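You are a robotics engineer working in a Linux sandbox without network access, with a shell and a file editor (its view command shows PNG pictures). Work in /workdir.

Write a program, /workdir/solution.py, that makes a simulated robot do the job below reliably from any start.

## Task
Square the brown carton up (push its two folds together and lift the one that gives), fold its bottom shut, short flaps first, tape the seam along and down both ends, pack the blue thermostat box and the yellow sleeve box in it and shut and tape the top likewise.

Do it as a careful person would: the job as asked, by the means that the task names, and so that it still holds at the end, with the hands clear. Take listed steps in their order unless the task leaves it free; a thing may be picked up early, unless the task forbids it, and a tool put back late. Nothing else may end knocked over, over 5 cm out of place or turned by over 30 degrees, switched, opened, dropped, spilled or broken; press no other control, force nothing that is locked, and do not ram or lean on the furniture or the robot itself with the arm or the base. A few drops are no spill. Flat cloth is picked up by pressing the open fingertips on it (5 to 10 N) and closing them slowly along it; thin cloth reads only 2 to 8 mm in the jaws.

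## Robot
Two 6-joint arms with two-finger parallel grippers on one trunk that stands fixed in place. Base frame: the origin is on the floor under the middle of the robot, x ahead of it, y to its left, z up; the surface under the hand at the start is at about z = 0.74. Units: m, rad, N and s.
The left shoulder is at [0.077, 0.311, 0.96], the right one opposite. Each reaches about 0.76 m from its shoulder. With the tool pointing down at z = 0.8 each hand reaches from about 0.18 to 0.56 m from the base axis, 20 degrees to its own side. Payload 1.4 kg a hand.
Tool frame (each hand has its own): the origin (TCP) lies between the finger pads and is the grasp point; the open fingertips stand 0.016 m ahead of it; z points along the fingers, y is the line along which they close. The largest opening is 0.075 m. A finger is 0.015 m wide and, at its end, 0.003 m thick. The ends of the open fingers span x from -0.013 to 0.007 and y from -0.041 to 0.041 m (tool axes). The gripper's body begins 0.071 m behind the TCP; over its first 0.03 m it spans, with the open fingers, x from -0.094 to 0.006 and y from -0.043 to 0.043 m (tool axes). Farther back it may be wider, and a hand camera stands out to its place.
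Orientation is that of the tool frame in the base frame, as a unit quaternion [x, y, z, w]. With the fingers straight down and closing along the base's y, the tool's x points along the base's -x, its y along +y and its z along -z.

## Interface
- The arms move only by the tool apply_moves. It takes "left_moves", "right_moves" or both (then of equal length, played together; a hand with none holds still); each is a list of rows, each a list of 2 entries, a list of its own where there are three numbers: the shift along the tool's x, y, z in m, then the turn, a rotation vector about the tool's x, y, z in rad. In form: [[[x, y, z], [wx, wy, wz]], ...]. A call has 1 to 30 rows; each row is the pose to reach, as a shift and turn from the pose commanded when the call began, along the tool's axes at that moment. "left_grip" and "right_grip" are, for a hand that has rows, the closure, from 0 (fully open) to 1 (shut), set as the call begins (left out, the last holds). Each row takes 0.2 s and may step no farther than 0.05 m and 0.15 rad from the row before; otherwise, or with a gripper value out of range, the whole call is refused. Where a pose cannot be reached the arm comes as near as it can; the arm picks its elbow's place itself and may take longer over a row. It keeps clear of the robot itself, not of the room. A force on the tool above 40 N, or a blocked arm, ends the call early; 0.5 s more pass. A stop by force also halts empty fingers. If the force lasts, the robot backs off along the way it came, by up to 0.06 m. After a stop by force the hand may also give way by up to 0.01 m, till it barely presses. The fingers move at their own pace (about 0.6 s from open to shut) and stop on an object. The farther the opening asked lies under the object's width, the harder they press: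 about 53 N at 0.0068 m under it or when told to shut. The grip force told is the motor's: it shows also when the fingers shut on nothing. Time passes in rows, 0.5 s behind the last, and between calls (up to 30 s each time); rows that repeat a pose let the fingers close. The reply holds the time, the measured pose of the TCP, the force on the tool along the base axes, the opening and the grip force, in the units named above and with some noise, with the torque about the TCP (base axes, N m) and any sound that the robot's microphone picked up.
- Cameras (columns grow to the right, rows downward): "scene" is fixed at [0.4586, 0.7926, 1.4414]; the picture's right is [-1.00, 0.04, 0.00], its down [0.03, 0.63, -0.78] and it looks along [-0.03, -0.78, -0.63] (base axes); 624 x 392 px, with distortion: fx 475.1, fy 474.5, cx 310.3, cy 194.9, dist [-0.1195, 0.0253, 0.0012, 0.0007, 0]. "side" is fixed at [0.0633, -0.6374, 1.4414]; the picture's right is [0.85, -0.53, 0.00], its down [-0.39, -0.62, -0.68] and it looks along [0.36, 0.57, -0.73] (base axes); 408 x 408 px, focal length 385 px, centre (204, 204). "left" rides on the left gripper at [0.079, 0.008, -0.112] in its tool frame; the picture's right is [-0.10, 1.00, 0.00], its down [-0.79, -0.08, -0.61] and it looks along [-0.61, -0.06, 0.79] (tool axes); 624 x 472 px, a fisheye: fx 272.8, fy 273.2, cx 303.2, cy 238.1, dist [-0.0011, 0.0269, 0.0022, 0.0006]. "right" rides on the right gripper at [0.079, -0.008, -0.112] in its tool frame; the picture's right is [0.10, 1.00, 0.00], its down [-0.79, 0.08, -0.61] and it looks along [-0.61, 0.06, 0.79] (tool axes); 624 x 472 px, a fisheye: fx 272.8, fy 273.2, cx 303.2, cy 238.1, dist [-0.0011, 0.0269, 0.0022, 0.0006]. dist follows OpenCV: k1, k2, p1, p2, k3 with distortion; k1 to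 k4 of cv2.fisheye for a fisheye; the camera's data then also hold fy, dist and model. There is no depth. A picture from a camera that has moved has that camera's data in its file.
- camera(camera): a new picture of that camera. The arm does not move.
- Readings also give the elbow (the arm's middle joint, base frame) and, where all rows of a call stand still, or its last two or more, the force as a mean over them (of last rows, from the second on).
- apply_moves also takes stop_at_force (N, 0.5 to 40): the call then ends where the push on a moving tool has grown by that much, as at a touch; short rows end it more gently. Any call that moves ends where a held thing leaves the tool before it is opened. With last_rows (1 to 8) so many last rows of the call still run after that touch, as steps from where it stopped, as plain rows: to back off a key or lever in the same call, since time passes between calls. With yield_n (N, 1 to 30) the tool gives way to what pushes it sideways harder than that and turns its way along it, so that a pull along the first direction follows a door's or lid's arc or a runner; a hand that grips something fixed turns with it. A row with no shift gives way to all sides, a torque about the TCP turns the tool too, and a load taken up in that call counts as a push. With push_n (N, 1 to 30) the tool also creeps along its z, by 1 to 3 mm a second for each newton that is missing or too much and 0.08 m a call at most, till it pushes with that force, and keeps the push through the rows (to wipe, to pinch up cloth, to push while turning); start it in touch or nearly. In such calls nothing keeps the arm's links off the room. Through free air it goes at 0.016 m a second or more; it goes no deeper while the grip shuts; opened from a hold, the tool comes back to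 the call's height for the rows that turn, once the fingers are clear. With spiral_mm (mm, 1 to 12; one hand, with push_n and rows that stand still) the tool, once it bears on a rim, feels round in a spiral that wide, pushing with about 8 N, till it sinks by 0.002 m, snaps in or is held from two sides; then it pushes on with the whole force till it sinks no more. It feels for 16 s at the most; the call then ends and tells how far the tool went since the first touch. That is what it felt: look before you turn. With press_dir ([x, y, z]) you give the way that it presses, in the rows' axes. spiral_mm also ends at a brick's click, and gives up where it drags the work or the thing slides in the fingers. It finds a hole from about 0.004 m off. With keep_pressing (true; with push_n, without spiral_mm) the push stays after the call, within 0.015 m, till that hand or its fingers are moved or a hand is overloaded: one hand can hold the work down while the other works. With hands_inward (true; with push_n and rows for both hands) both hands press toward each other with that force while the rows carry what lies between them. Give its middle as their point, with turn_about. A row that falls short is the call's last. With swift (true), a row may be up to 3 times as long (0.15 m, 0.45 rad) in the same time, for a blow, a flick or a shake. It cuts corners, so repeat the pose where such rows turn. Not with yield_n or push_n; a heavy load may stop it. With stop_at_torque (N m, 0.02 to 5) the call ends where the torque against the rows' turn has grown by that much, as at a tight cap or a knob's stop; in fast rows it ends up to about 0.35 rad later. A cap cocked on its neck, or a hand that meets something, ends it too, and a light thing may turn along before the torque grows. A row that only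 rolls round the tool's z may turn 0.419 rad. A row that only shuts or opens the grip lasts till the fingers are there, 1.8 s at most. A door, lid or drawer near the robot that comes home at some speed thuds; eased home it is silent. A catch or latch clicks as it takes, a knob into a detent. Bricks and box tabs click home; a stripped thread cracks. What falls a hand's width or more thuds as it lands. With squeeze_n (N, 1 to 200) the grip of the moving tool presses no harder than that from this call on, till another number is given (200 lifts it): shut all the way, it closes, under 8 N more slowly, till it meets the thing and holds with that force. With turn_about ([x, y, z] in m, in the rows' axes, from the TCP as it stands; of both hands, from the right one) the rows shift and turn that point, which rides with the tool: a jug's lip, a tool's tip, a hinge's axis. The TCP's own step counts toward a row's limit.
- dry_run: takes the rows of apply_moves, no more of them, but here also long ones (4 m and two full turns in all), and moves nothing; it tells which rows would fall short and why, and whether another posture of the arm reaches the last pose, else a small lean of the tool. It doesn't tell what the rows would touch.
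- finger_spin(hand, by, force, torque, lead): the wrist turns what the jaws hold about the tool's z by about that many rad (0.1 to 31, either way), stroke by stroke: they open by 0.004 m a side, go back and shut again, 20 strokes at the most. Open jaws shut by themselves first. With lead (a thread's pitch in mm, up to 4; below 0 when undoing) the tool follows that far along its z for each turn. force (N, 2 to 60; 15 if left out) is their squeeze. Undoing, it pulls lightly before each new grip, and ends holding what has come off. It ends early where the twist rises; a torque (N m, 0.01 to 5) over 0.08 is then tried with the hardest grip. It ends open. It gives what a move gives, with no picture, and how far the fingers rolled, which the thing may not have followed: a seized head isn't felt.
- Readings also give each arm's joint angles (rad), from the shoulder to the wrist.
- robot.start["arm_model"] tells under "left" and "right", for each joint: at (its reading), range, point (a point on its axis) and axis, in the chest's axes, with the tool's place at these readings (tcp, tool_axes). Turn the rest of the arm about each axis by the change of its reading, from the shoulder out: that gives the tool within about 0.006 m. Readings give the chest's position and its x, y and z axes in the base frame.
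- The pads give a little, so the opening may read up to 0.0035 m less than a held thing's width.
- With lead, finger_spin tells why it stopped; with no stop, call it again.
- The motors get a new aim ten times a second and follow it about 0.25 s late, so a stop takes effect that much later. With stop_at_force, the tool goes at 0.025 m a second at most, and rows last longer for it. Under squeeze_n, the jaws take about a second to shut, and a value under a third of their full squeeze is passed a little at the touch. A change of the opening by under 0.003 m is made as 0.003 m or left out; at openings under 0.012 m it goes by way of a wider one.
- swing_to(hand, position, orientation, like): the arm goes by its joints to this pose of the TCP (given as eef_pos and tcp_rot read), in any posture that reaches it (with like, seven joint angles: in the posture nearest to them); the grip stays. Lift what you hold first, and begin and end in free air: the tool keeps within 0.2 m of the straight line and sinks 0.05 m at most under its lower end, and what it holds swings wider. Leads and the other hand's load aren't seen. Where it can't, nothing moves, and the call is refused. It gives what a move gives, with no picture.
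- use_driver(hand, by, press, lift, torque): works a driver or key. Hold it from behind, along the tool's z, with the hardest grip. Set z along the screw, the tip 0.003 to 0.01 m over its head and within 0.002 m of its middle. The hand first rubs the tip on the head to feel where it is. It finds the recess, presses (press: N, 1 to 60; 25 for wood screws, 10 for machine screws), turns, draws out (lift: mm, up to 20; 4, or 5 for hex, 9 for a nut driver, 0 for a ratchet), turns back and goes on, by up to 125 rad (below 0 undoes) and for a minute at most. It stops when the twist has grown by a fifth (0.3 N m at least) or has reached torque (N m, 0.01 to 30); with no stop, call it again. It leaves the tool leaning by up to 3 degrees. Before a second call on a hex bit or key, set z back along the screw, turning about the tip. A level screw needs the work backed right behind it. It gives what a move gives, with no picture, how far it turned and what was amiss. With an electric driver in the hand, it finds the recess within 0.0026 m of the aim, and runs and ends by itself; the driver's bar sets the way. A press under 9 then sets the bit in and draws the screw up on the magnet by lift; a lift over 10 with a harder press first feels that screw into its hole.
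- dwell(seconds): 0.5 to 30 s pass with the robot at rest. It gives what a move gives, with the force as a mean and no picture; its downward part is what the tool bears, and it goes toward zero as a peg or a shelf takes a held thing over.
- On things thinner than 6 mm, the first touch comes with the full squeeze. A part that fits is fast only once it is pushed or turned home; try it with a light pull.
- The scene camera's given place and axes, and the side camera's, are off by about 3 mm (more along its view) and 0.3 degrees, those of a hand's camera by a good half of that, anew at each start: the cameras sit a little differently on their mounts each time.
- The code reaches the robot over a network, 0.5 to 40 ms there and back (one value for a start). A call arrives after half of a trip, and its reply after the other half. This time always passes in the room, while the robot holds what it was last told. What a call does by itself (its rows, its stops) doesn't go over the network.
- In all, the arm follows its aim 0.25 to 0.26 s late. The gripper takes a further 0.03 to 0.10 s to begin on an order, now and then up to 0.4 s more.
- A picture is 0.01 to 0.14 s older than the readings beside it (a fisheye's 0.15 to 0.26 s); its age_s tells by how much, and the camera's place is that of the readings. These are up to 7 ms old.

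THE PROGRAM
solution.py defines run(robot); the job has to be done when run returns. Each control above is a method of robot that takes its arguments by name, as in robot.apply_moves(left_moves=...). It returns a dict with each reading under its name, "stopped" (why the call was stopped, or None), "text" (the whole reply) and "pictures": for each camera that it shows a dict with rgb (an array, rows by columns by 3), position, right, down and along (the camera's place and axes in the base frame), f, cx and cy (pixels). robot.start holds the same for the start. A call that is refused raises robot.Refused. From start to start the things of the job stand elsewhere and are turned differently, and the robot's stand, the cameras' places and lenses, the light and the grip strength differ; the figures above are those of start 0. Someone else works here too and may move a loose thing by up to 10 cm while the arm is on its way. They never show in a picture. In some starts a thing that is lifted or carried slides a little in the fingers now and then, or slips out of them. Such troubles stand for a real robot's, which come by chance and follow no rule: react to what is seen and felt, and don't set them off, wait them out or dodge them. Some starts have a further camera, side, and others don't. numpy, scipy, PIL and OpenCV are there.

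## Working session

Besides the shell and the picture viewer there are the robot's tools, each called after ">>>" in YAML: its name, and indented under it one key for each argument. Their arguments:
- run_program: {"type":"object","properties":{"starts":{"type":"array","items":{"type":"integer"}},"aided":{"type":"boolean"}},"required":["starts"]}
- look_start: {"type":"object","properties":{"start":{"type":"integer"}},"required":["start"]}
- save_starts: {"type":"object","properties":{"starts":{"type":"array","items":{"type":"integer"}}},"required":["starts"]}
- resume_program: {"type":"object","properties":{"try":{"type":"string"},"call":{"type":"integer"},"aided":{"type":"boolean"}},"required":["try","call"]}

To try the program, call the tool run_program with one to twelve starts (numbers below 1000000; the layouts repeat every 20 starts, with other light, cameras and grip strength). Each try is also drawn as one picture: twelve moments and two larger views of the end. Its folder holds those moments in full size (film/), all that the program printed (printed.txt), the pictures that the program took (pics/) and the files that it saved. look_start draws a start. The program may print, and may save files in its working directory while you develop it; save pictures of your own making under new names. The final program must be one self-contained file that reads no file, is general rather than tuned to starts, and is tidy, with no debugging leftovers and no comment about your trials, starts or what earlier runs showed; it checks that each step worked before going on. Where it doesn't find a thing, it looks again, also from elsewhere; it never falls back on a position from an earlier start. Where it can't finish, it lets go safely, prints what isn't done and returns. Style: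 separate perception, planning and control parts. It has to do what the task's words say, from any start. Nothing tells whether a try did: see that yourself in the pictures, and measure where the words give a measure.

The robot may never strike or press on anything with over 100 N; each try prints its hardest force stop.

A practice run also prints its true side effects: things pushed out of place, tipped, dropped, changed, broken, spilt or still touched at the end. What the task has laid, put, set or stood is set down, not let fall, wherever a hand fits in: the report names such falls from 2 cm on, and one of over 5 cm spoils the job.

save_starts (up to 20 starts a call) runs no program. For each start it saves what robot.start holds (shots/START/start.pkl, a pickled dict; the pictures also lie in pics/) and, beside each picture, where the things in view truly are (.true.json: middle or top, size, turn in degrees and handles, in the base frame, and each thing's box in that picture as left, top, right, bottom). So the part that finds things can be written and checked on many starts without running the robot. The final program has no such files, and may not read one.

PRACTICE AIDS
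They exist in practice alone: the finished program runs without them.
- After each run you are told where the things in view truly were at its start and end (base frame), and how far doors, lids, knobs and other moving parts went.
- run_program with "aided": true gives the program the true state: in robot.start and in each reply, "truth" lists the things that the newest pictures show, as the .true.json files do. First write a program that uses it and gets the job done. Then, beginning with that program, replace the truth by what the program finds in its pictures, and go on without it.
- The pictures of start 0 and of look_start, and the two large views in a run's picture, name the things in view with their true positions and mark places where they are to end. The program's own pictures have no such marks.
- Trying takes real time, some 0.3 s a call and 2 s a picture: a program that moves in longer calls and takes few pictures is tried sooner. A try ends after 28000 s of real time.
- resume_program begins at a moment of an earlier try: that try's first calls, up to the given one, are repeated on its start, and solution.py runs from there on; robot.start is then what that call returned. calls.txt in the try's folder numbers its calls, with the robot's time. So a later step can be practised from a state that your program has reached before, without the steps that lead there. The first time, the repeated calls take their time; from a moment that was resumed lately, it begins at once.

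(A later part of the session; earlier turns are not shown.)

View /workdir/v/a.png

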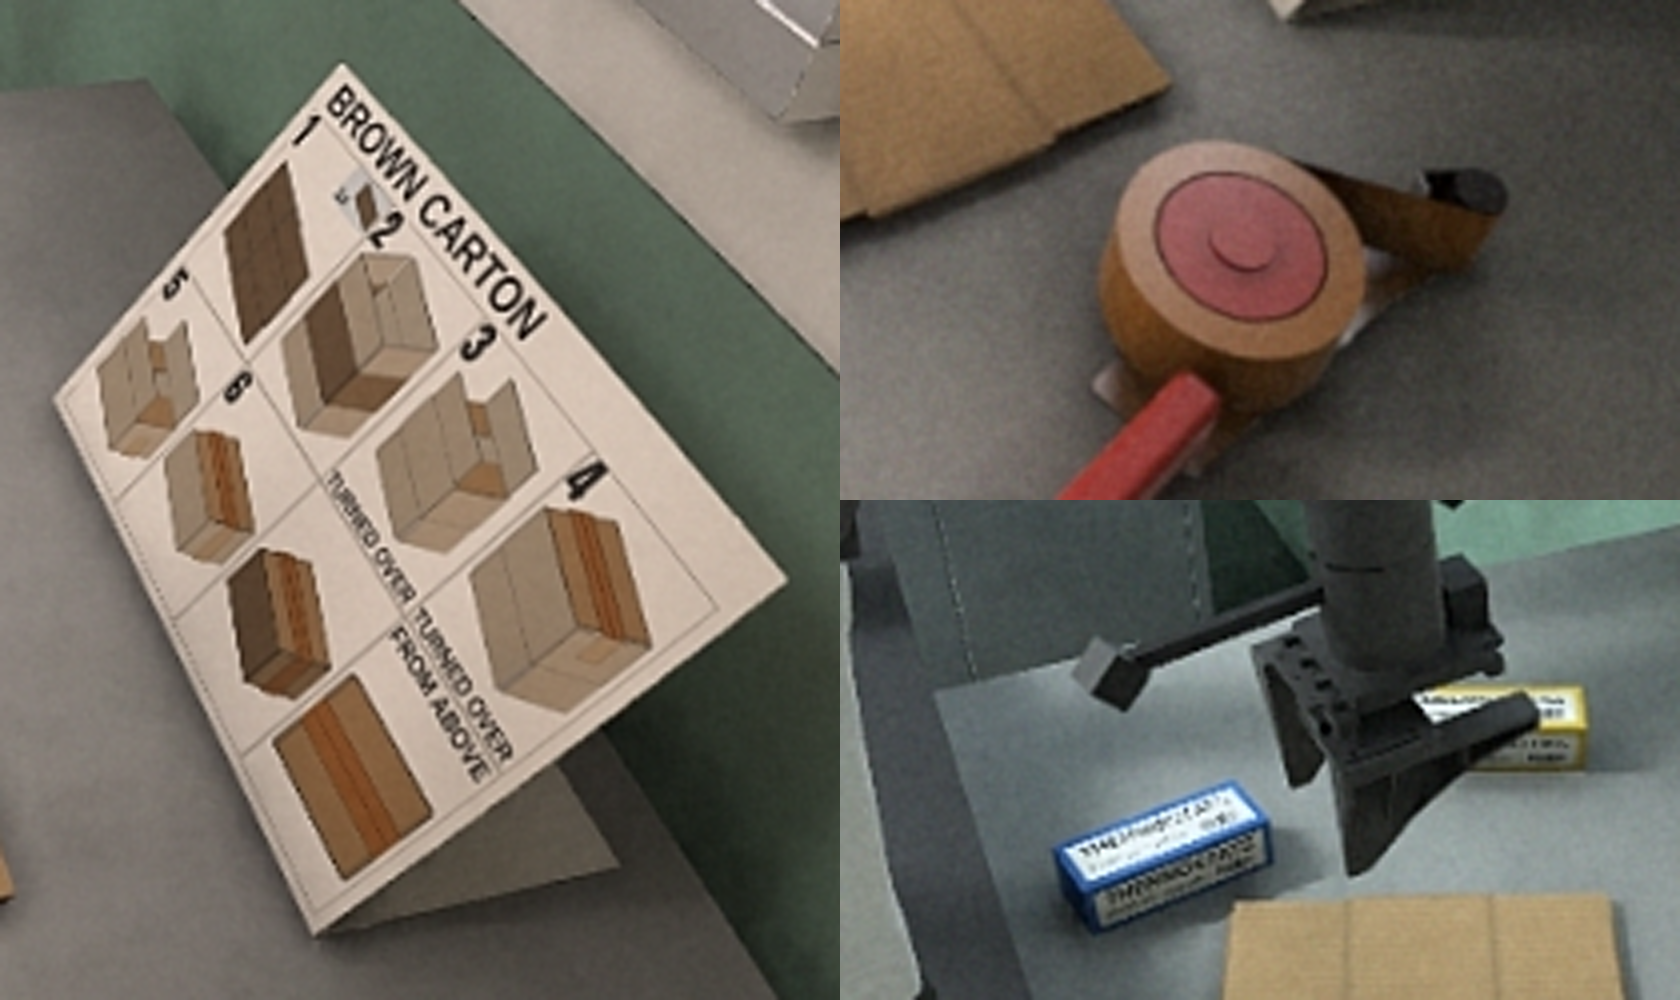

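View /workdir/v/all_scene_1.png

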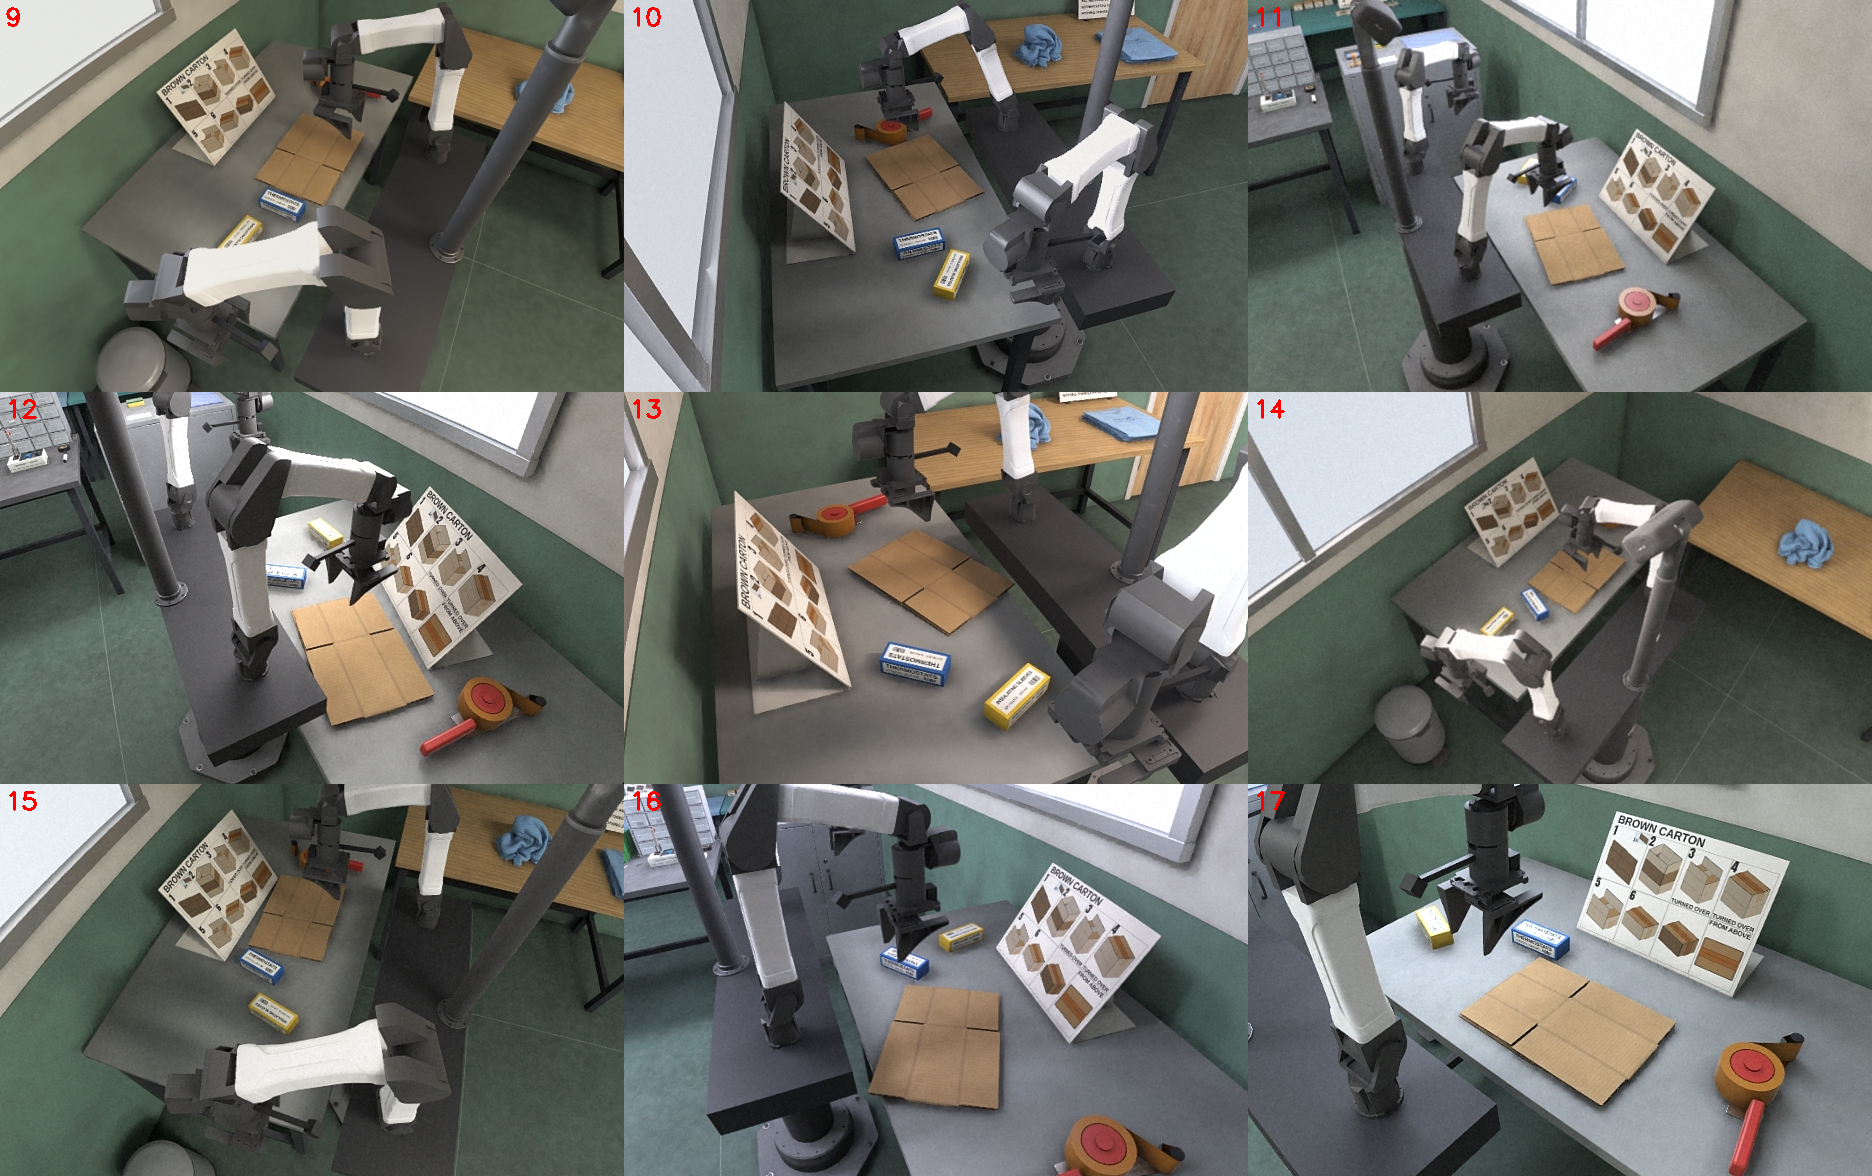

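View /workdir/v/all_right_0.png

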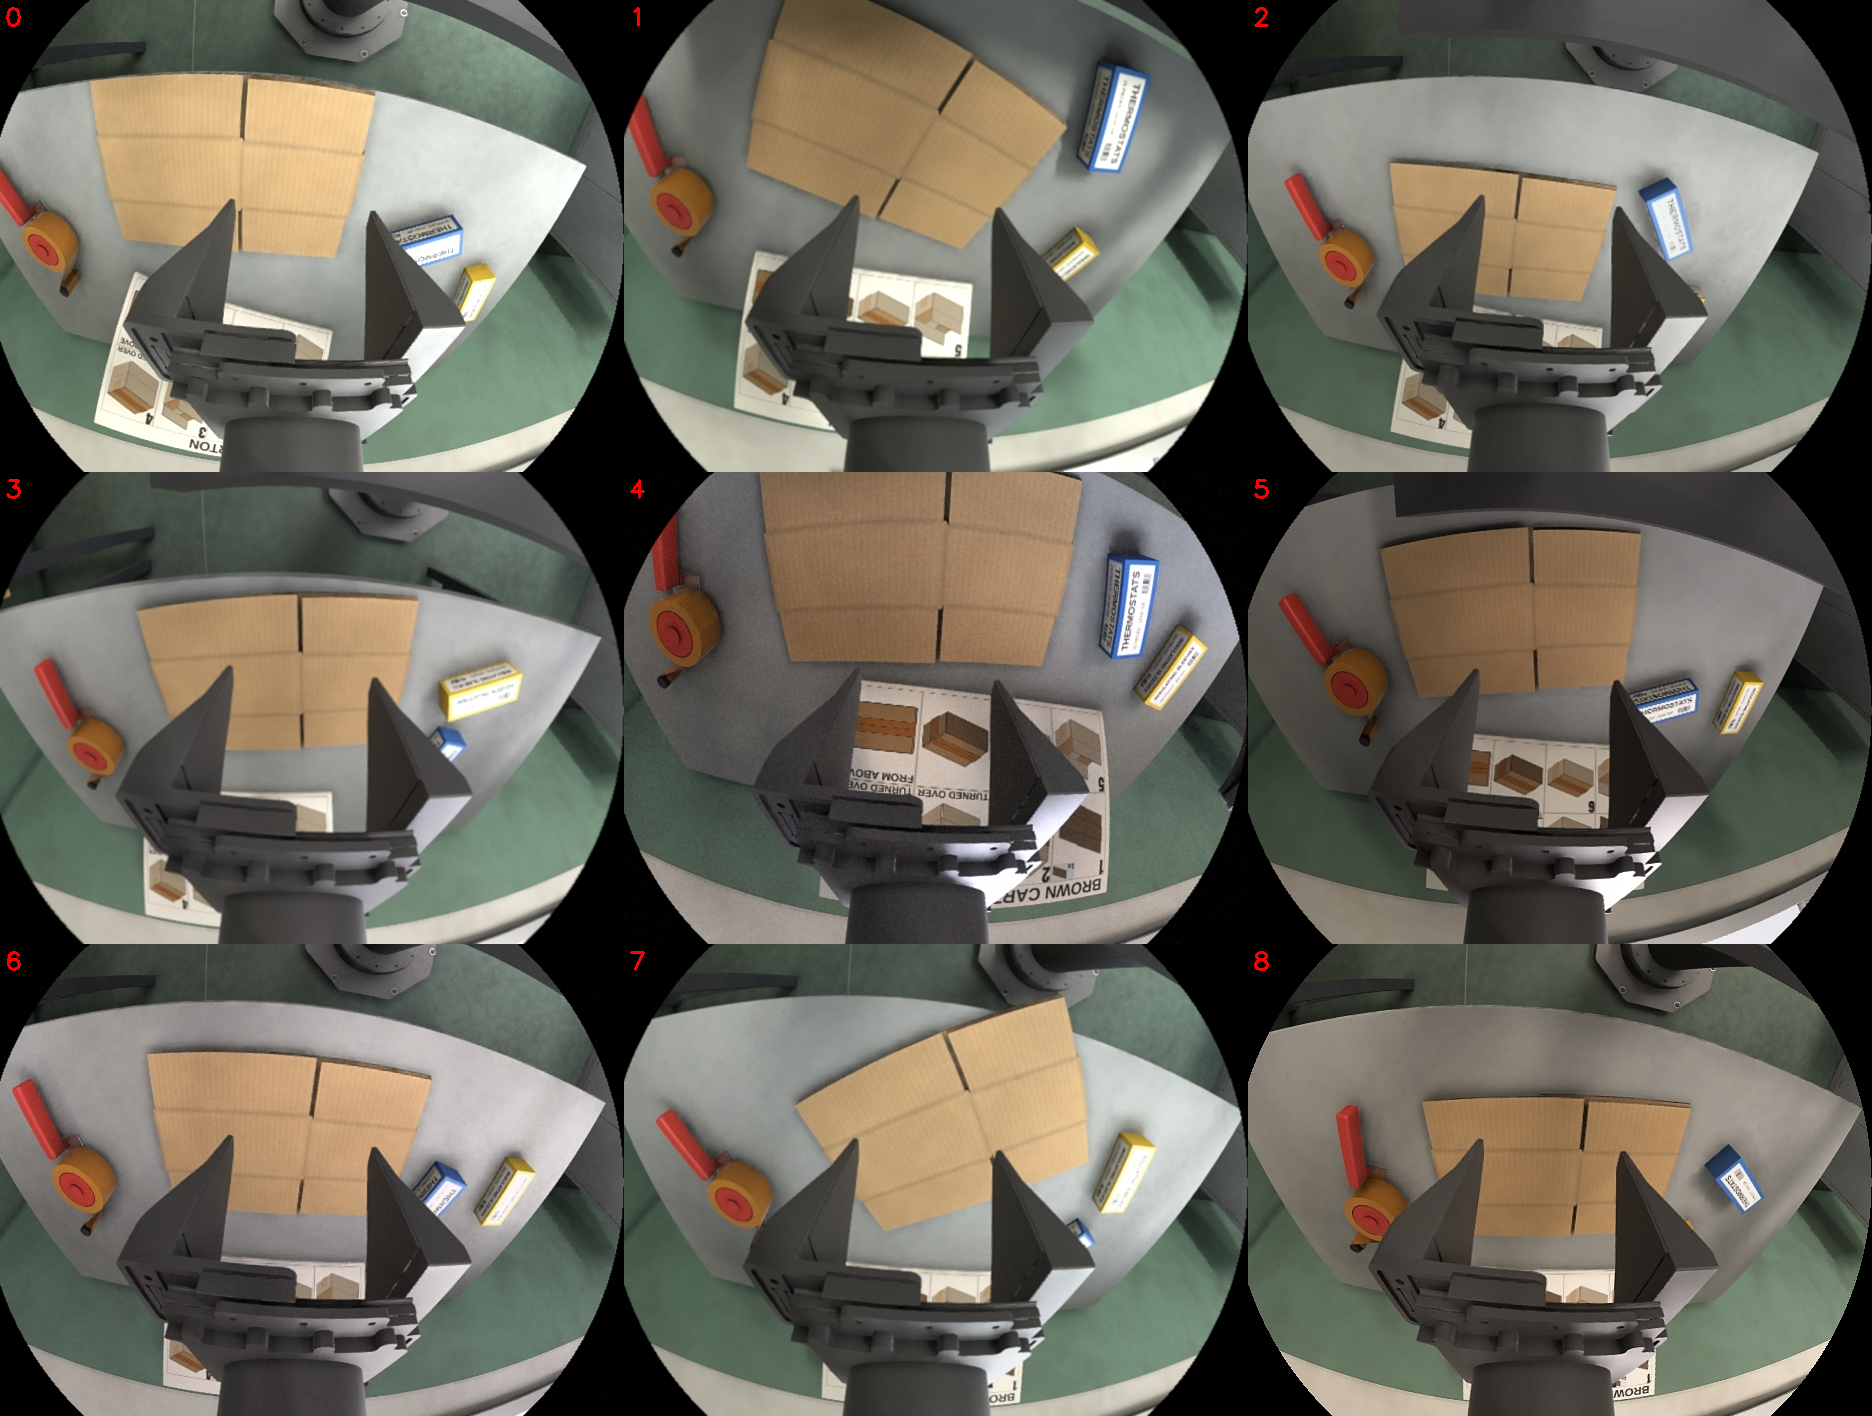

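```bash
mkdir -p /workdir/dev && cd /workdir/dev && python3 -c "
import pickle,numpy as np
from scipy.spatial.transform import Rotation as Rot
np.set_printoptions(precision=4,suppress=True)
for i in [0,1,4,11]:
  s=pickle.load(open(f'../shots/{i}/start.pkl','rb'))
  for h in ['left','right']:
    m=s['arm_model'][h]
    P=np.array(m['point']);A=np.array(m['axis']);at=np.array(m['at']);t=np.array(m['tcp']);R=np.array(m['tool_axes']).T
    ref=np.array([0,0,0,np.pi/2,np.pi/2,np.pi/2,0])
    # move to ref from the wrist inward
    for j in [6,5,4,3,1,0]:
        Q=Rot.from_rotvec(A[j]/np.linalg.norm(A[j])*(ref[j]-at[j])).as_matrix()
        P[j+1:]=(P[j+1:]-P[j])@Q.T+P[j];A[j+1:]=A[j+1:]@Q.T;t=Q@(t-P[j])+P[j];R=Q@R
    if i==0: print(h,P,A,t,R,sep='\n')
    else: print(h,P[0],P[3],t)
"
```

```text
left
[[ 0.06    0.3    -0.0409]
 [ 0.08    0.3     0.    ]
 [ 0.08    0.3     0.    ]
 [ 0.08    0.3     0.264 ]
 [ 0.3249  0.3     0.324 ]
 [ 0.3645  0.3     0.25  ]
 [ 0.325   0.3     0.2147]]
[[ 0.      0.     -1.    ]
 [ 0.      1.      0.    ]
 [ 0.      0.      0.    ]
 [ 0.      1.     -0.    ]
 [ 0.      1.      0.    ]
 [ 1.     -0.      0.0001]
 [-0.0001  0.      1.    ]]
[0.2811 0.3    0.0837]
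[[-1.      0.      0.0001]
 [ 0.      1.     -0.    ]
 [-0.     -0.     -1.    ]]
right
[[ 0.06   -0.3    -0.0409]
 [ 0.08   -0.3     0.    ]
 [ 0.08   -0.3     0.    ]
 [ 0.08   -0.3     0.264 ]
 [ 0.325  -0.2999  0.324 ]
 [ 0.3646 -0.3     0.25  ]
 [ 0.325  -0.3     0.2147]]
[[ 0.      0.      1.    ]
 [-0.0001  1.      0.    ]
 [ 0.      0.      0.    ]
 [-0.0001  1.      0.    ]
 [-0.0001  1.     -0.    ]
 [-1.     -0.0001 -0.0001]
 [ 0.0001  0.0001 -1.    ]]
[ 0.281  -0.3     0.0837]
[[-1.     -0.0001  0.0001]
 [-0.0001  1.      0.0001]
 [-0.      0.0001 -1.    ]]
left [ 0.06    0.3    -0.0409] [0.08  0.3   0.264] [0.2811 0.3    0.0838]
right [ 0.06   -0.3    -0.0409] [ 0.08  -0.3    0.264] [ 0.281  -0.3     0.0838]
left [ 0.06    0.3    -0.0409] [0.08  0.3   0.264] [0.281  0.3    0.0837]
right [ 0.06   -0.3    -0.0409] [ 0.08   -0.2999  0.264 ] [ 0.281  -0.3     0.0837]
left [ 0.06    0.3    -0.0409] [0.08  0.3   0.264] [0.281  0.3    0.0837]
right [ 0.06   -0.3    -0.0409] [ 0.08  -0.3    0.264] [ 0.281  -0.3     0.0837]
```

```bash
cd /workdir/dev && cat > kin.py <<'EOF'
import numpy as np
from scipy.spatial.transform import Rotation as Rot
np.set_printoptions(precision=4,suppress=True,linewidth=160)
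D=np.pi/180
def rv(v): return Rot.from_rotvec(v).as_matrix()
def rx(a): return rv([a,0,0])
def ry(a): return rv([0,a,0])
def rz(a): return rv([0,0,a])
def logR(R): return Rot.from_matrix(R).as_rotvec()
def unit(v):
    v=np.asarray(v,float); return v/np.linalg.norm(v)
DOWN=np.diag([-1.,1,-1])
def frame(z,x):
    z=unit(z); x=np.asarray(x,float); x=unit(x-z*(x@z)); return np.c_[x,np.cross(z,x),z]
LO=np.array([-2.58309,-1.53589,0.03491,-1.53589,0.03491,-2.05949]); HI=np.array([3.01942,2.05949,3.05433,1.53589,3.10669,2.05949])
SG={'left':-1.,'right':1.}
def base(h): return np.array([0.06,-0.3*SG[h],0.96])
def chain(h,q):
    """q: six joints. Returns points (shoulder, elbow, wrist pitch, wrist centre, tcp), R, axes"""
    s=SG[h]; R=rz(s*q[0]); p1=base(h)+R@[0.02,0,0]; ax=[np.array([0,0,s]),R[:,1],R[:,1],R[:,1]]
    R=R@ry(q[1]); p2=p1+R@[0,0,0.264]
    R=R@ry(q[2]-np.pi/2); p3=p2+R@[0.245,0,0.06]
    R=R@ry(q[3]-np.pi/2); p4=p3+R@[0,0,-0.074]; ax.append(-s*R[:,0])
    R=R@rx(-s*(q[4]-np.pi/2)); ax.append(-s*R[:,2]); R=R@rz(-s*q[5])
    p5=p4+R@[-0.044,0,-0.1663]
    return np.array([p1,p2,p3,p4,p5]),R@DOWN,np.array(ax)
def fk(h,q):
    P,R,_=chain(h,q); return P[-1],R
def ik(h,p,R):
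    """elbow up; returns q or None (no limit check)"""
    s=SG[h]; W=np.asarray(p)-R@[0.044,0,0.1663]-base(h)
    a=np.arctan2(W[1],W[0]); M=rz(-a)@R@DOWN
    # M = ry(phi) rx(b) rz(c)
    phi,b,c=Rot.from_matrix(M).as_euler('YXZ')
    w=np.array([np.hypot(W[0],W[1])-0.02+0.074*np.sin(phi),W[2]+0.074*np.cos(phi)])
    L1,L2=0.264,np.hypot(0.245,0.06); d=np.linalg.norm(w)
    cs=(d*d-L1*L1-L2*L2)/(2*L1*L2)
    if abs(cs)>1: return None
    e=np.arccos(cs); q2=np.arctan2(w[0],w[1])-np.arctan2(L2*np.sin(e),L1+L2*np.cos(e))
    q3=e+np.arctan2(0.06,0.245)
    return np.array([s*a,q2,q3,phi-q2-q3+np.pi,np.pi/2-s*b,-s*c])
def margin(h,p,R):
    q=ik(h,p,R)
    if q is None: return -1.
    return min((q-LO).min(),(HI-q).min(),q[2]-0.24-0.25)
def q6(r,h):
    a=r[h+'_joint angles']; return np.array(a[:2]+a[3:]) if isinstance(a,list) else np.r_[a[:2],a[3:]]
def pose(r,h): return np.array(r[h+'_eef_pos'],float),Rot.from_quat(r[h+'_tcp_rot']).as_matrix()
EOF
cat > t.py <<'EOF'
from kin import *
import pickle
for i in [0,1,4]:
  s=pickle.load(open(f'../shots/{i}/start.pkl','rb'))
  for h in ['left','right']:
    q=q6(s,h); p,R=fk(h,q); p0,R0=pose(s,h)
    print(p-p0,logR(R.T@R0),ik(h,p,R)-q)
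q=np.array([.3,.2,1.5,1.,1.2,.4])
for h in SG: print(ik(h,*fk(h,q))-q)
EOF
python3 t.py
cat > exp1.py <<'EOF'
import time,os,pickle
def rows_to(p0,R0,p1,R1,step=0.04,turn=0.13):
    d=R0.T@(p1-p0); w=logR(R0.T@R1)
    n=int(max(1,np.ceil(np.linalg.norm(d)/step),np.ceil(np.linalg.norm(w)/turn)))
    return [[(d*(k+1)/n).tolist(),(w*(k+1)/n).tolist()] for k in range(n)]
def run(robot):
    print(os.getcwd(),[a for a in dir(robot) if not a.startswith('_')])
    cmd={h:pose(robot.start,h) for h in SG}
    def go(h,p,R,**k):
        p=np.array(p,float)
        print('margin',margin(h,p,R))
        r=robot.apply_moves(**{h+'_moves':rows_to(*cmd[h],p,R)},**k); cmd[h]=(p,R)
        pm,Rm=pose(r,h)
        print('err',pm-p,logR(Rm@R.T)/D,list(r.get('pictures',{})),r['clock'])
        return r
    r=go('right',[0.42,-0.5,0.93],DOWN); print(r['text']); print(r.keys())
    r=robot.camera(camera='right'); print(r['text']); print(r.keys()); print(r.get('truth'))
    r=go('right',[0.52,-0.6,0.85],DOWN); r=robot.camera(camera='right'); print([t for t in r.get('truth') if 'gun' in t['name']])
    r=go('right',[0.52,-0.48,0.82],rx(-30*D)@DOWN); r=robot.camera(camera='right')
    r=go('right',[0.52,-0.48,0.80],rx(-50*D)@rz(-60*D)@DOWN); r=robot.camera(camera='right')
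    r=go('right',[0.42,-0.48,0.95],DOWN)
    r=go('right',[0.40,-0.08,0.95],DOWN)
    r=go('left',[0.40,0.12,0.95],frame([0,-1,-0.2],[0,0,1])); r=robot.camera(camera='left');r=robot.camera(camera='right');r=robot.camera(camera='scene');r=robot.camera(camera='side')
    print(robot.dry_run(left_moves=[[[0,0,0.3],[0,0,0]]]))
EOF
cat kin.py exp1.py > ../solution.py
```

```text
[ 0.0001 -0.0001  0.0001] [ 0.002  -0.0008 -0.001 ] [ 0.  0.  0. -0.  0.  0.]
[-0.0001 -0.0001 -0.0002] [-0.0003 -0.0007 -0.001 ] [ 0. -0.  0.  0.  0.  0.]
[-0.     -0.0002 -0.0002] [-0.0013 -0.0017 -0.001 ] [-0.  0. -0.  0.  0.  0.]
[ 0.0001  0.0001 -0.    ] [ 0.0004 -0.0021 -0.001 ] [ 0.  0. -0.  0. -0.  0.]
[-0.0003 -0.0003 -0.0005] [-0.0009 -0.0025  0.001 ] [ 0. -0. -0.  0.  0.  0.]
[-0.0004  0.0001  0.0003] [-0.001  -0.0014  0.    ] [ 0. -0.  0. -0. -0.  0.]
[ 0. -0.  0. -0.  0. -0.]
[ 0. -0.  0. -0.  0. -0.]
```

>>> run_program:
  starts: [6]
  aided: true

```text
start 6: the program ran to its end; ended at 14 s after 16 calls; force stops 0; side effects: none; picture: runs/002_start6/film.png
truly, at the start (base frame, m): brown carton middle [0.445, -0.155, 0.742], turned -90.0 degrees; blue thermostat box middle [0.519, 0.013, 0.76], turned -16.0 degrees; brown carton inside top [0.4, -0.155, 0.818], turned -90.0 degrees; yellow sleeve box middle [0.487, 0.176, 0.76], turned 1.0 degrees; brown carton back bottom flap middle [0.356, -0.305, 0.751], turned to 0.0 degrees (shut 90.0, open 0.0); brown carton front bottom flap middle [0.356, -0.155, 0.742], turned to 0.0 degrees (shut 90.0, open 0.0); brown carton left bottom flap middle [0.36, -0.125, 0.748], turned to 0.0 degrees (shut 90.0, open 0.0); brown carton right bottom flap middle [0.36, -0.335, 0.744], turned to -0.0 degrees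 (shut 90.0, open 0.0); brown carton back wall middle [0.445, -0.305, 0.751], turned to 178.0 degrees (shut 90.0, open 0.0); brown carton left wall middle [0.445, -0.125, 0.748], turned to 2.0 degrees (shut 90.0, open 0.0); brown carton right wall middle [0.445, -0.335, 0.744], turned to 2.0 degrees (shut 90.0, open 0.0); brown carton back top flap middle [0.534, -0.305, 0.751], turned to 0.0 degrees (shut 90.0, open 0.0); brown carton front top flap middle [0.534, -0.155, 0.742], turned to 0.0 degrees (shut 90.0, open 0.0); brown carton left top flap middle [0.53, -0.125, 0.748], turned to 0.0 degrees (shut 90.0, open 0.0); brown carton right top flap middle [0.53, -0.335, 0.744], turned to -0.0 degrees (shut 90.0, open 0.0); red tape gun middle [0.484, -0.591, 0.769], turned 10.0 degrees
truly, at the end (base frame, m): brown carton middle [0.445, -0.155, 0.742], turned -90.0 degrees; blue thermostat box middle [0.519, 0.013, 0.76], turned -16.0 degrees; brown carton inside top [0.4, -0.155, 0.818], turned -90.0 degrees; yellow sleeve box middle [0.487, 0.176, 0.76], turned 1.0 degrees; brown carton left bottom flap middle [0.36, -0.125, 0.748], turned to 0.0 degrees (shut 90.0, open 0.0); brown carton front bottom flap middle [0.356, -0.155, 0.742], turned to 0.0 degrees (shut 90.0, open 0.0); brown carton left wall middle [0.445, -0.125, 0.748], turned to 2.0 degrees (shut 90.0, open 0.0); brown carton left top flap middle [0.53, -0.125, 0.748], turned to 0.0 degrees (shut 90.0, open 0.0); brown carton front top flap middle [0.534, -0.155, 0.742], turned to 0.0 degrees (shut 90.0, open 0.0); brown carton back bottom flap middle [0.356, -0.305, 0.751], turned to 0.0 degrees (shut 90.0, open 0.0); brown carton back wall middle [0.445, -0.305, 0.751], turned to 178.0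 degrees (shut 90.0, open 0.0); brown carton right bottom flap middle [0.36, -0.335, 0.744], turned to -0.0 degrees (shut 90.0, open 0.0); brown carton right wall middle [0.445, -0.335, 0.744], turned to 2.0 degrees (shut 90.0, open 0.0); brown carton back top flap middle [0.534, -0.305, 0.751], turned to 0.0 degrees (shut 90.0, open 0.0); brown carton right top flap middle [0.53, -0.335, 0.744], turned to -0.0 degrees (shut 90.0, open 0.0)
truly, parts that move: brown carton back bottom flap turns from 90 (shut) to 0 (open) degrees: 0 at the start, 0 to 0 on the way, 0 at the end; brown carton front bottom flap turns from 90 (shut) to 0 (open) degrees: 0 at the start, 0 to 0 on the way, 0 at the end; brown carton left bottom flap turns from 90 (shut) to 0 (open) degrees: 0 at the start, 0 to 0 on the way, 0 at the end; brown carton right bottom flap turns from 90 (shut) to 0 (open) degrees: -0 at the start, -0 to -0 on the way, -0 at the end; brown carton back wall turns from 90 (shut) to 0 (open) degrees: 178 at the start, 178 to 178 on the way, 178 at the end; brown carton left wall turns from 90 (shut) to 0 (open) degrees: 2 at the start, 2 to 2 on the way, 2 at the end; brown carton right wall turns from 90 (shut) to 0 (open) degrees: 2 at the start, 2 to 2 on the way, 2 at the end; brown carton back top flap turns from 90 (shut) to 0 (open) degrees: 0 at the start, 0 to 0 on the way, 0 at the end
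re': [0.487, 0.176, 0.76], 'size': [0.135, 0.054, 0.04], 'yaw': 1.0, 'tilt': 0, 'foot_top_z': [0.74, 0.78]}, {'name': 'brown carton left bottom flap', 'centre': [0.36, -0.125, 0.748], 'handles': [[0.33, -0.149, 0.749]], 'moves': 'turns', 'axis': [0.0, -1.0, 0.03], 'pivot': [0.398, -0.125, 0.748], 'now': 0.0, 'shut_open': [90.0, 0.0]}, {'name': 'brown carton front bottom flap', 'centre': [0.356, -0.155, 0.742], 'handles': [[0.326, -0.121, 0.742]], 'moves': 'turns', 'axis': [0.0, 1.0, 0.0], 'pivot': [0.394, -0.155, 0.742], 'now': 0.0, 'shut_open': [90.0, 0.0]}, {'name': 'brown carton left wall', 'centre': [0.445, -0.125, 0.748], 'moves': 'turns', 'axis': [-1.0, 0.0, 0.0], 'pivot': [0.445, -0.2, 0.749], 'now': 2.0, 'shut_open': [90.0, 0.0]}, {'name': 'brown carton left top flap', 'centre': [0.53, -0.125, 0.748], 'handles': [[0.56, -0.125, 0.748]], 'moves': 'turns', 'axis': [0.0, 1.0, -0.03], 'pivot': [0.492, -0.125, 0.748], 'now': 0.0, 'shut_open': [90.0, 0.0]}, {'name': 'brown carton front top flap', 'centre': [0.534, -0.155, 0.742], 'handles': [[0.564, -0.155, 0.742]], 'moves': 'turns', 'axis': [0.0, -1.0, 0.0], 'pivot': [0.496, -0.155, 0.742], 'now': 0.0, 'shut_open': [90.0, 0.0]}, {'name': 'brown carton back bottom flap', 'centre': [0.356, -0.305, 0.751], 'handles': [[0.326, -0.339, 0.751]], 'moves': 'turns', 'axis': [0.0, -1.0, 0.0], 'pivot': [0.394, -0.305, 0.751], 'now': 0.0, 'shut_open': [90.0, 0.0]}, {'name': 'brown carton back wall', 'centre': [0.445, -0.305, 0.751], 'moves': 'turns', 'axis': [-1.0, 0.0, 0.0], 'pivot': [0.445, -0.41, 0.749], 'now': 178.0, 'shut_open': [90.0, 0.0]}, {'name': 'brown carton right bottom flap', 'centre': [0.36, -0.335, 0.744], 'handles': [[0.33, -0.311, 0.744]], 'moves': 'turns', 'axis': [0.0, 1.0, -0.03], 'pivot': [0.398, -0.335, 0.744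], 'now': -0.0, 'shut_open': [90.0, 0.0]}, {'name': 'brown carton right wall', 'centre': [0.445, -0.335, 0.744], 'moves': 'turns', 'axis': [-1.0, 0.0, 0.0], 'pivot': [0.445, -0.26, 0.743], 'now': 2.0, 'shut_open': [90.0, 0.0]}, {'name': 'brown carton back top flap', 'centre': [0.534, -0.305, 0.751], 'handles': [[0.564, -0.305, 0.751]], 'moves': 'turns', 'axis': [0.0, 1.0, 0.0], 'pivot': [0.496, -0.305, 0.751], 'now': 0.0, 'shut_open': [90.0, 0.0]}, {'name': 'brown carton right top flap', 'centre': [0.53, -0.335, 0.744], 'handles': [[0.56, -0.335, 0.744]], 'moves': 'turns', 'axis': [0.0, -1.0, 0.03], 'pivot': [0.492, -0.335, 0.744], 'now': -0.0, 'shut_open': [90.0, 0.0]}], 'pictures': {}}
```

```bash
cd /workdir; ls runs runs/002_start6 runs/002_start6/*/; cut -c1-400 runs/002_start6/printed.txt | head -75; head -c 900 runs/002_start6/calls.txt
```

```text
runs:
002_start6

runs/002_start6:
calls.txt
film
film.png
pics
printed.txt
solution.py

runs/002_start6/film/:
00_0s.png
01_0s.png
02_7s.png
03_7s.png
04_7s.png
05_13s.png
06_13s.png
07_14s.png
08_14s.png
09_14s.png
10_14s.png
11_14s.png

runs/002_start6/pics/:
000_left.json
000_left.png
000_right.json
000_right.png
000_scene.json
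000_scene.png
000_side.json
000_side.png
002_right.json
002_right.png
004_right.json
004_right.png
006_right.json
006_right.png
009_right.json
009_right.png
014_left.json
014_left.png
015_right.json
015_right.png
016_scene.json
016_scene.png
017_side.json
017_side.png
/workdir/runs/002_start6 ['Refused', 'start']
margin 0.1404853574495628
err [-0.0004 -0.0005  0.0014] [-0.2292 -0.1146 -0.2292] [] 2.1
clock: 2.1
left_eef_pos: [0.3526, 0.4917, 0.952]
left_tcp_rot: [-0.003, 1.0, 0.005, 0.001]
left_wrist_force: [-0.8, -0.3, 0.5]
left_moment: [0.0, 0.0, 0.0]
left_gripper_width: 0.0749
left_grasp_force: 0.0
left_joint angles: [-0.515, 0.445, 0.0, 1.389, 1.3, 1.58, -0.51]
left_elbow: [0.1761, 0.3658, 1.1978]
right_eef_pos: [0.4196, -0.5005, 0.9314]
right_tcp_rot: [0.002, 1.0, -0.002, 0.001]
right_wrist_force: [-7.7, 4.4, -3.0]
right_moment: [-0.04, -0.02, -0.01]
right_gripper_width: 0.0749
right_grasp_force: 0.1
right_joint angles: [-0.461, 0.742, 0.0, 1.004, 1.395, 1.574, -0.456]
right_elbow: [0.2379, -0.3879, 1.1551]
right joints allow a turn about the tool's z of: [2.618, -1.571]
chest position: [-0.0002, 0.0002, 0.9597]
chest axes: [[1.0, 0.0, 0.0], [0.0, 1.0, 0.0], [0.0, 0.0, 1.0]]
dict_keys(['stopped', 'text', 'clock', 'left_eef_pos', 'left_tcp_rot', 'left_wrist_force', 'left_moment', 'left_gripper_width', 'left_grasp_force', 'left_joint angles', 'left_elbow', 'right_eef_pos', 'right_tcp_rot', 'right_wrist_force', 'right_moment', 'right_gripper_width', 'right_grasp_force', 'right_joint angles', 'right_elbow', "right joints allow a turn about the tool's z of", 'chest positio
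taken
dict_keys(['stopped', 'text', 'taken', 'truth', 'pictures'])
[{'name': 'brown carton', 'centre': [0.445, -0.155, 0.742], 'size': [0.21, 0.101, 0.004], 'yaw': -90.0, 'tilt': 0, 'foot_top_z': [0.74, 0.743]}, {'name': 'blue thermostat box', 'centre': [0.519, 0.013, 0.76], 'size': [0.135, 0.054, 0.04], 'yaw': -16.0, 'tilt': 0, 'foot_top_z': [0.74, 0.78]}, {'name': 'brown carton inside', 'top': [0.4, -0.155, 0.818], 'size': [0.198, 0.138], 'yaw': -90.0}, {'name'
margin -1.0
err [-0.066   0.0651  0.0542] [-0.3438 -0.1146 -0.2292] [] 3.1
[{'name': 'red tape gun', 'centre': [0.484, -0.591, 0.769], 'size': [0.307, 0.125, 0.058], 'yaw': 10.0, 'tilt': 0, 'foot_top_z': [0.74, 0.798], 'handles': [[0.395, -0.624, 0.769]]}]
margin 0.37366665433506474
err [-0.0663  0.0658  0.0513] [ 0.0929 -0.2135  0.5318] [] 4.8
margin 0.6780587204584703
err [-0.0654  0.0656  0.0519] [ 0.0792 -0.1466 -0.017 ] [] 7.1
margin 0.08658666152968753
err [-0.0666  0.0655  0.0519] [-0.2292 -0.3438 -0.3438] [] 9.8
margin 0.0855503081806035
err [-0.0658  0.0293  0.0489] [ 0.4584 -0.2292  0.2292] [] 12.6
margin 0.1639693425559312
err [-0.0395  0.3125  0.0014] [ 52.0698 -51.3005 -62.5766] [] 13.7
{'stopped': None, 'text': 'every row is in reach', 'every row is in reach': '', 'truth': [{'name': 'brown carton', 'centre': [0.445, -0.155, 0.742], 'size': [0.21, 0.101, 0.004], 'yaw': -90.0, 'tilt': 0, 'foot_top_z': [0.74, 0.743]}, {'name': 'blue thermostat box', 'centre': [0.519, 0.013, 0.76], 'size': [0.135, 0.054, 0.04], 'yaw': -16.0, 'tilt': 0, 'foot_top_z': [0.74, 0.78]}, {'name': 'brown ca
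1 2.1 s apply_moves
2 2.2 s camera
3 3.1 s apply_moves
4 3.1 s camera
5 4.8 s apply_moves
6 4.8 s camera
7 7.1 s apply_moves
8 7.1 s camera
9 9.8 s apply_moves
10 12.6 s apply_moves
11 13.7 s apply_moves
12 13.7 s camera
13 13.7 s camera
14 13.8 s camera
15 13.8 s camera
16 13.8 s dry_run
```

View /workdir/runs/002_start6/film.png

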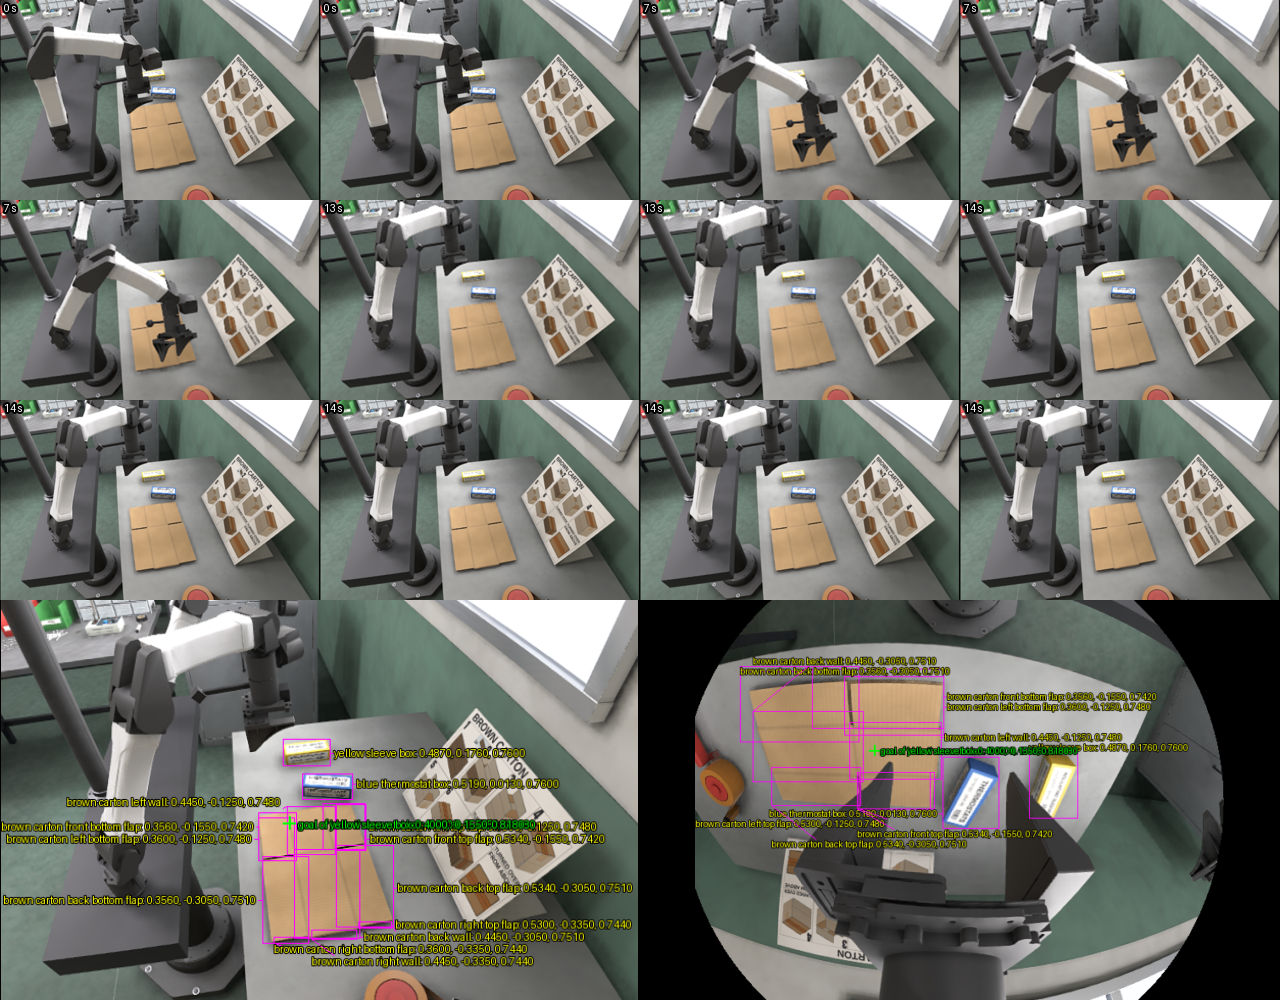

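```bash
cd /workdir/dev; cat > mont.py <<'EOF'
import sys,cv2,numpy as np,glob,os
def mont(files,out,cols=3,scale=1.0):
    ims=[]
    for f in files:
        im=cv2.imread(f); im=cv2.resize(im,None,fx=scale,fy=scale,interpolation=cv2.INTER_CUBIC if scale>1 else cv2.INTER_AREA)
        cv2.putText(im,os.path.basename(f)[:-4],(5,18),0,0.55,(0,255,255),2); ims.append(im)
    h=max(i.shape[0] for i in ims);w=max(i.shape[1] for i in ims)
    ims=[cv2.copyMakeBorder(i,0,h-i.shape[0],0,w-i.shape[1],0) for i in ims]
    cols=min(cols,len(ims))
    while len(ims)%cols: ims.append(np.zeros_like(ims[0]))
    cv2.imwrite(out,np.vstack([np.hstack(ims[r:r+cols]) for r in range(0,len(ims),cols)]))
if __name__=='__main__':
    mont(sys.argv[3:],'/workdir/v/a.png',int(sys.argv[1]),float(sys.argv[2]))
EOF
python3 mont.py 2 1.3 ../runs/002_start6/pics/00{2,4,6,9}_right.png
```

```text
(no output)
```

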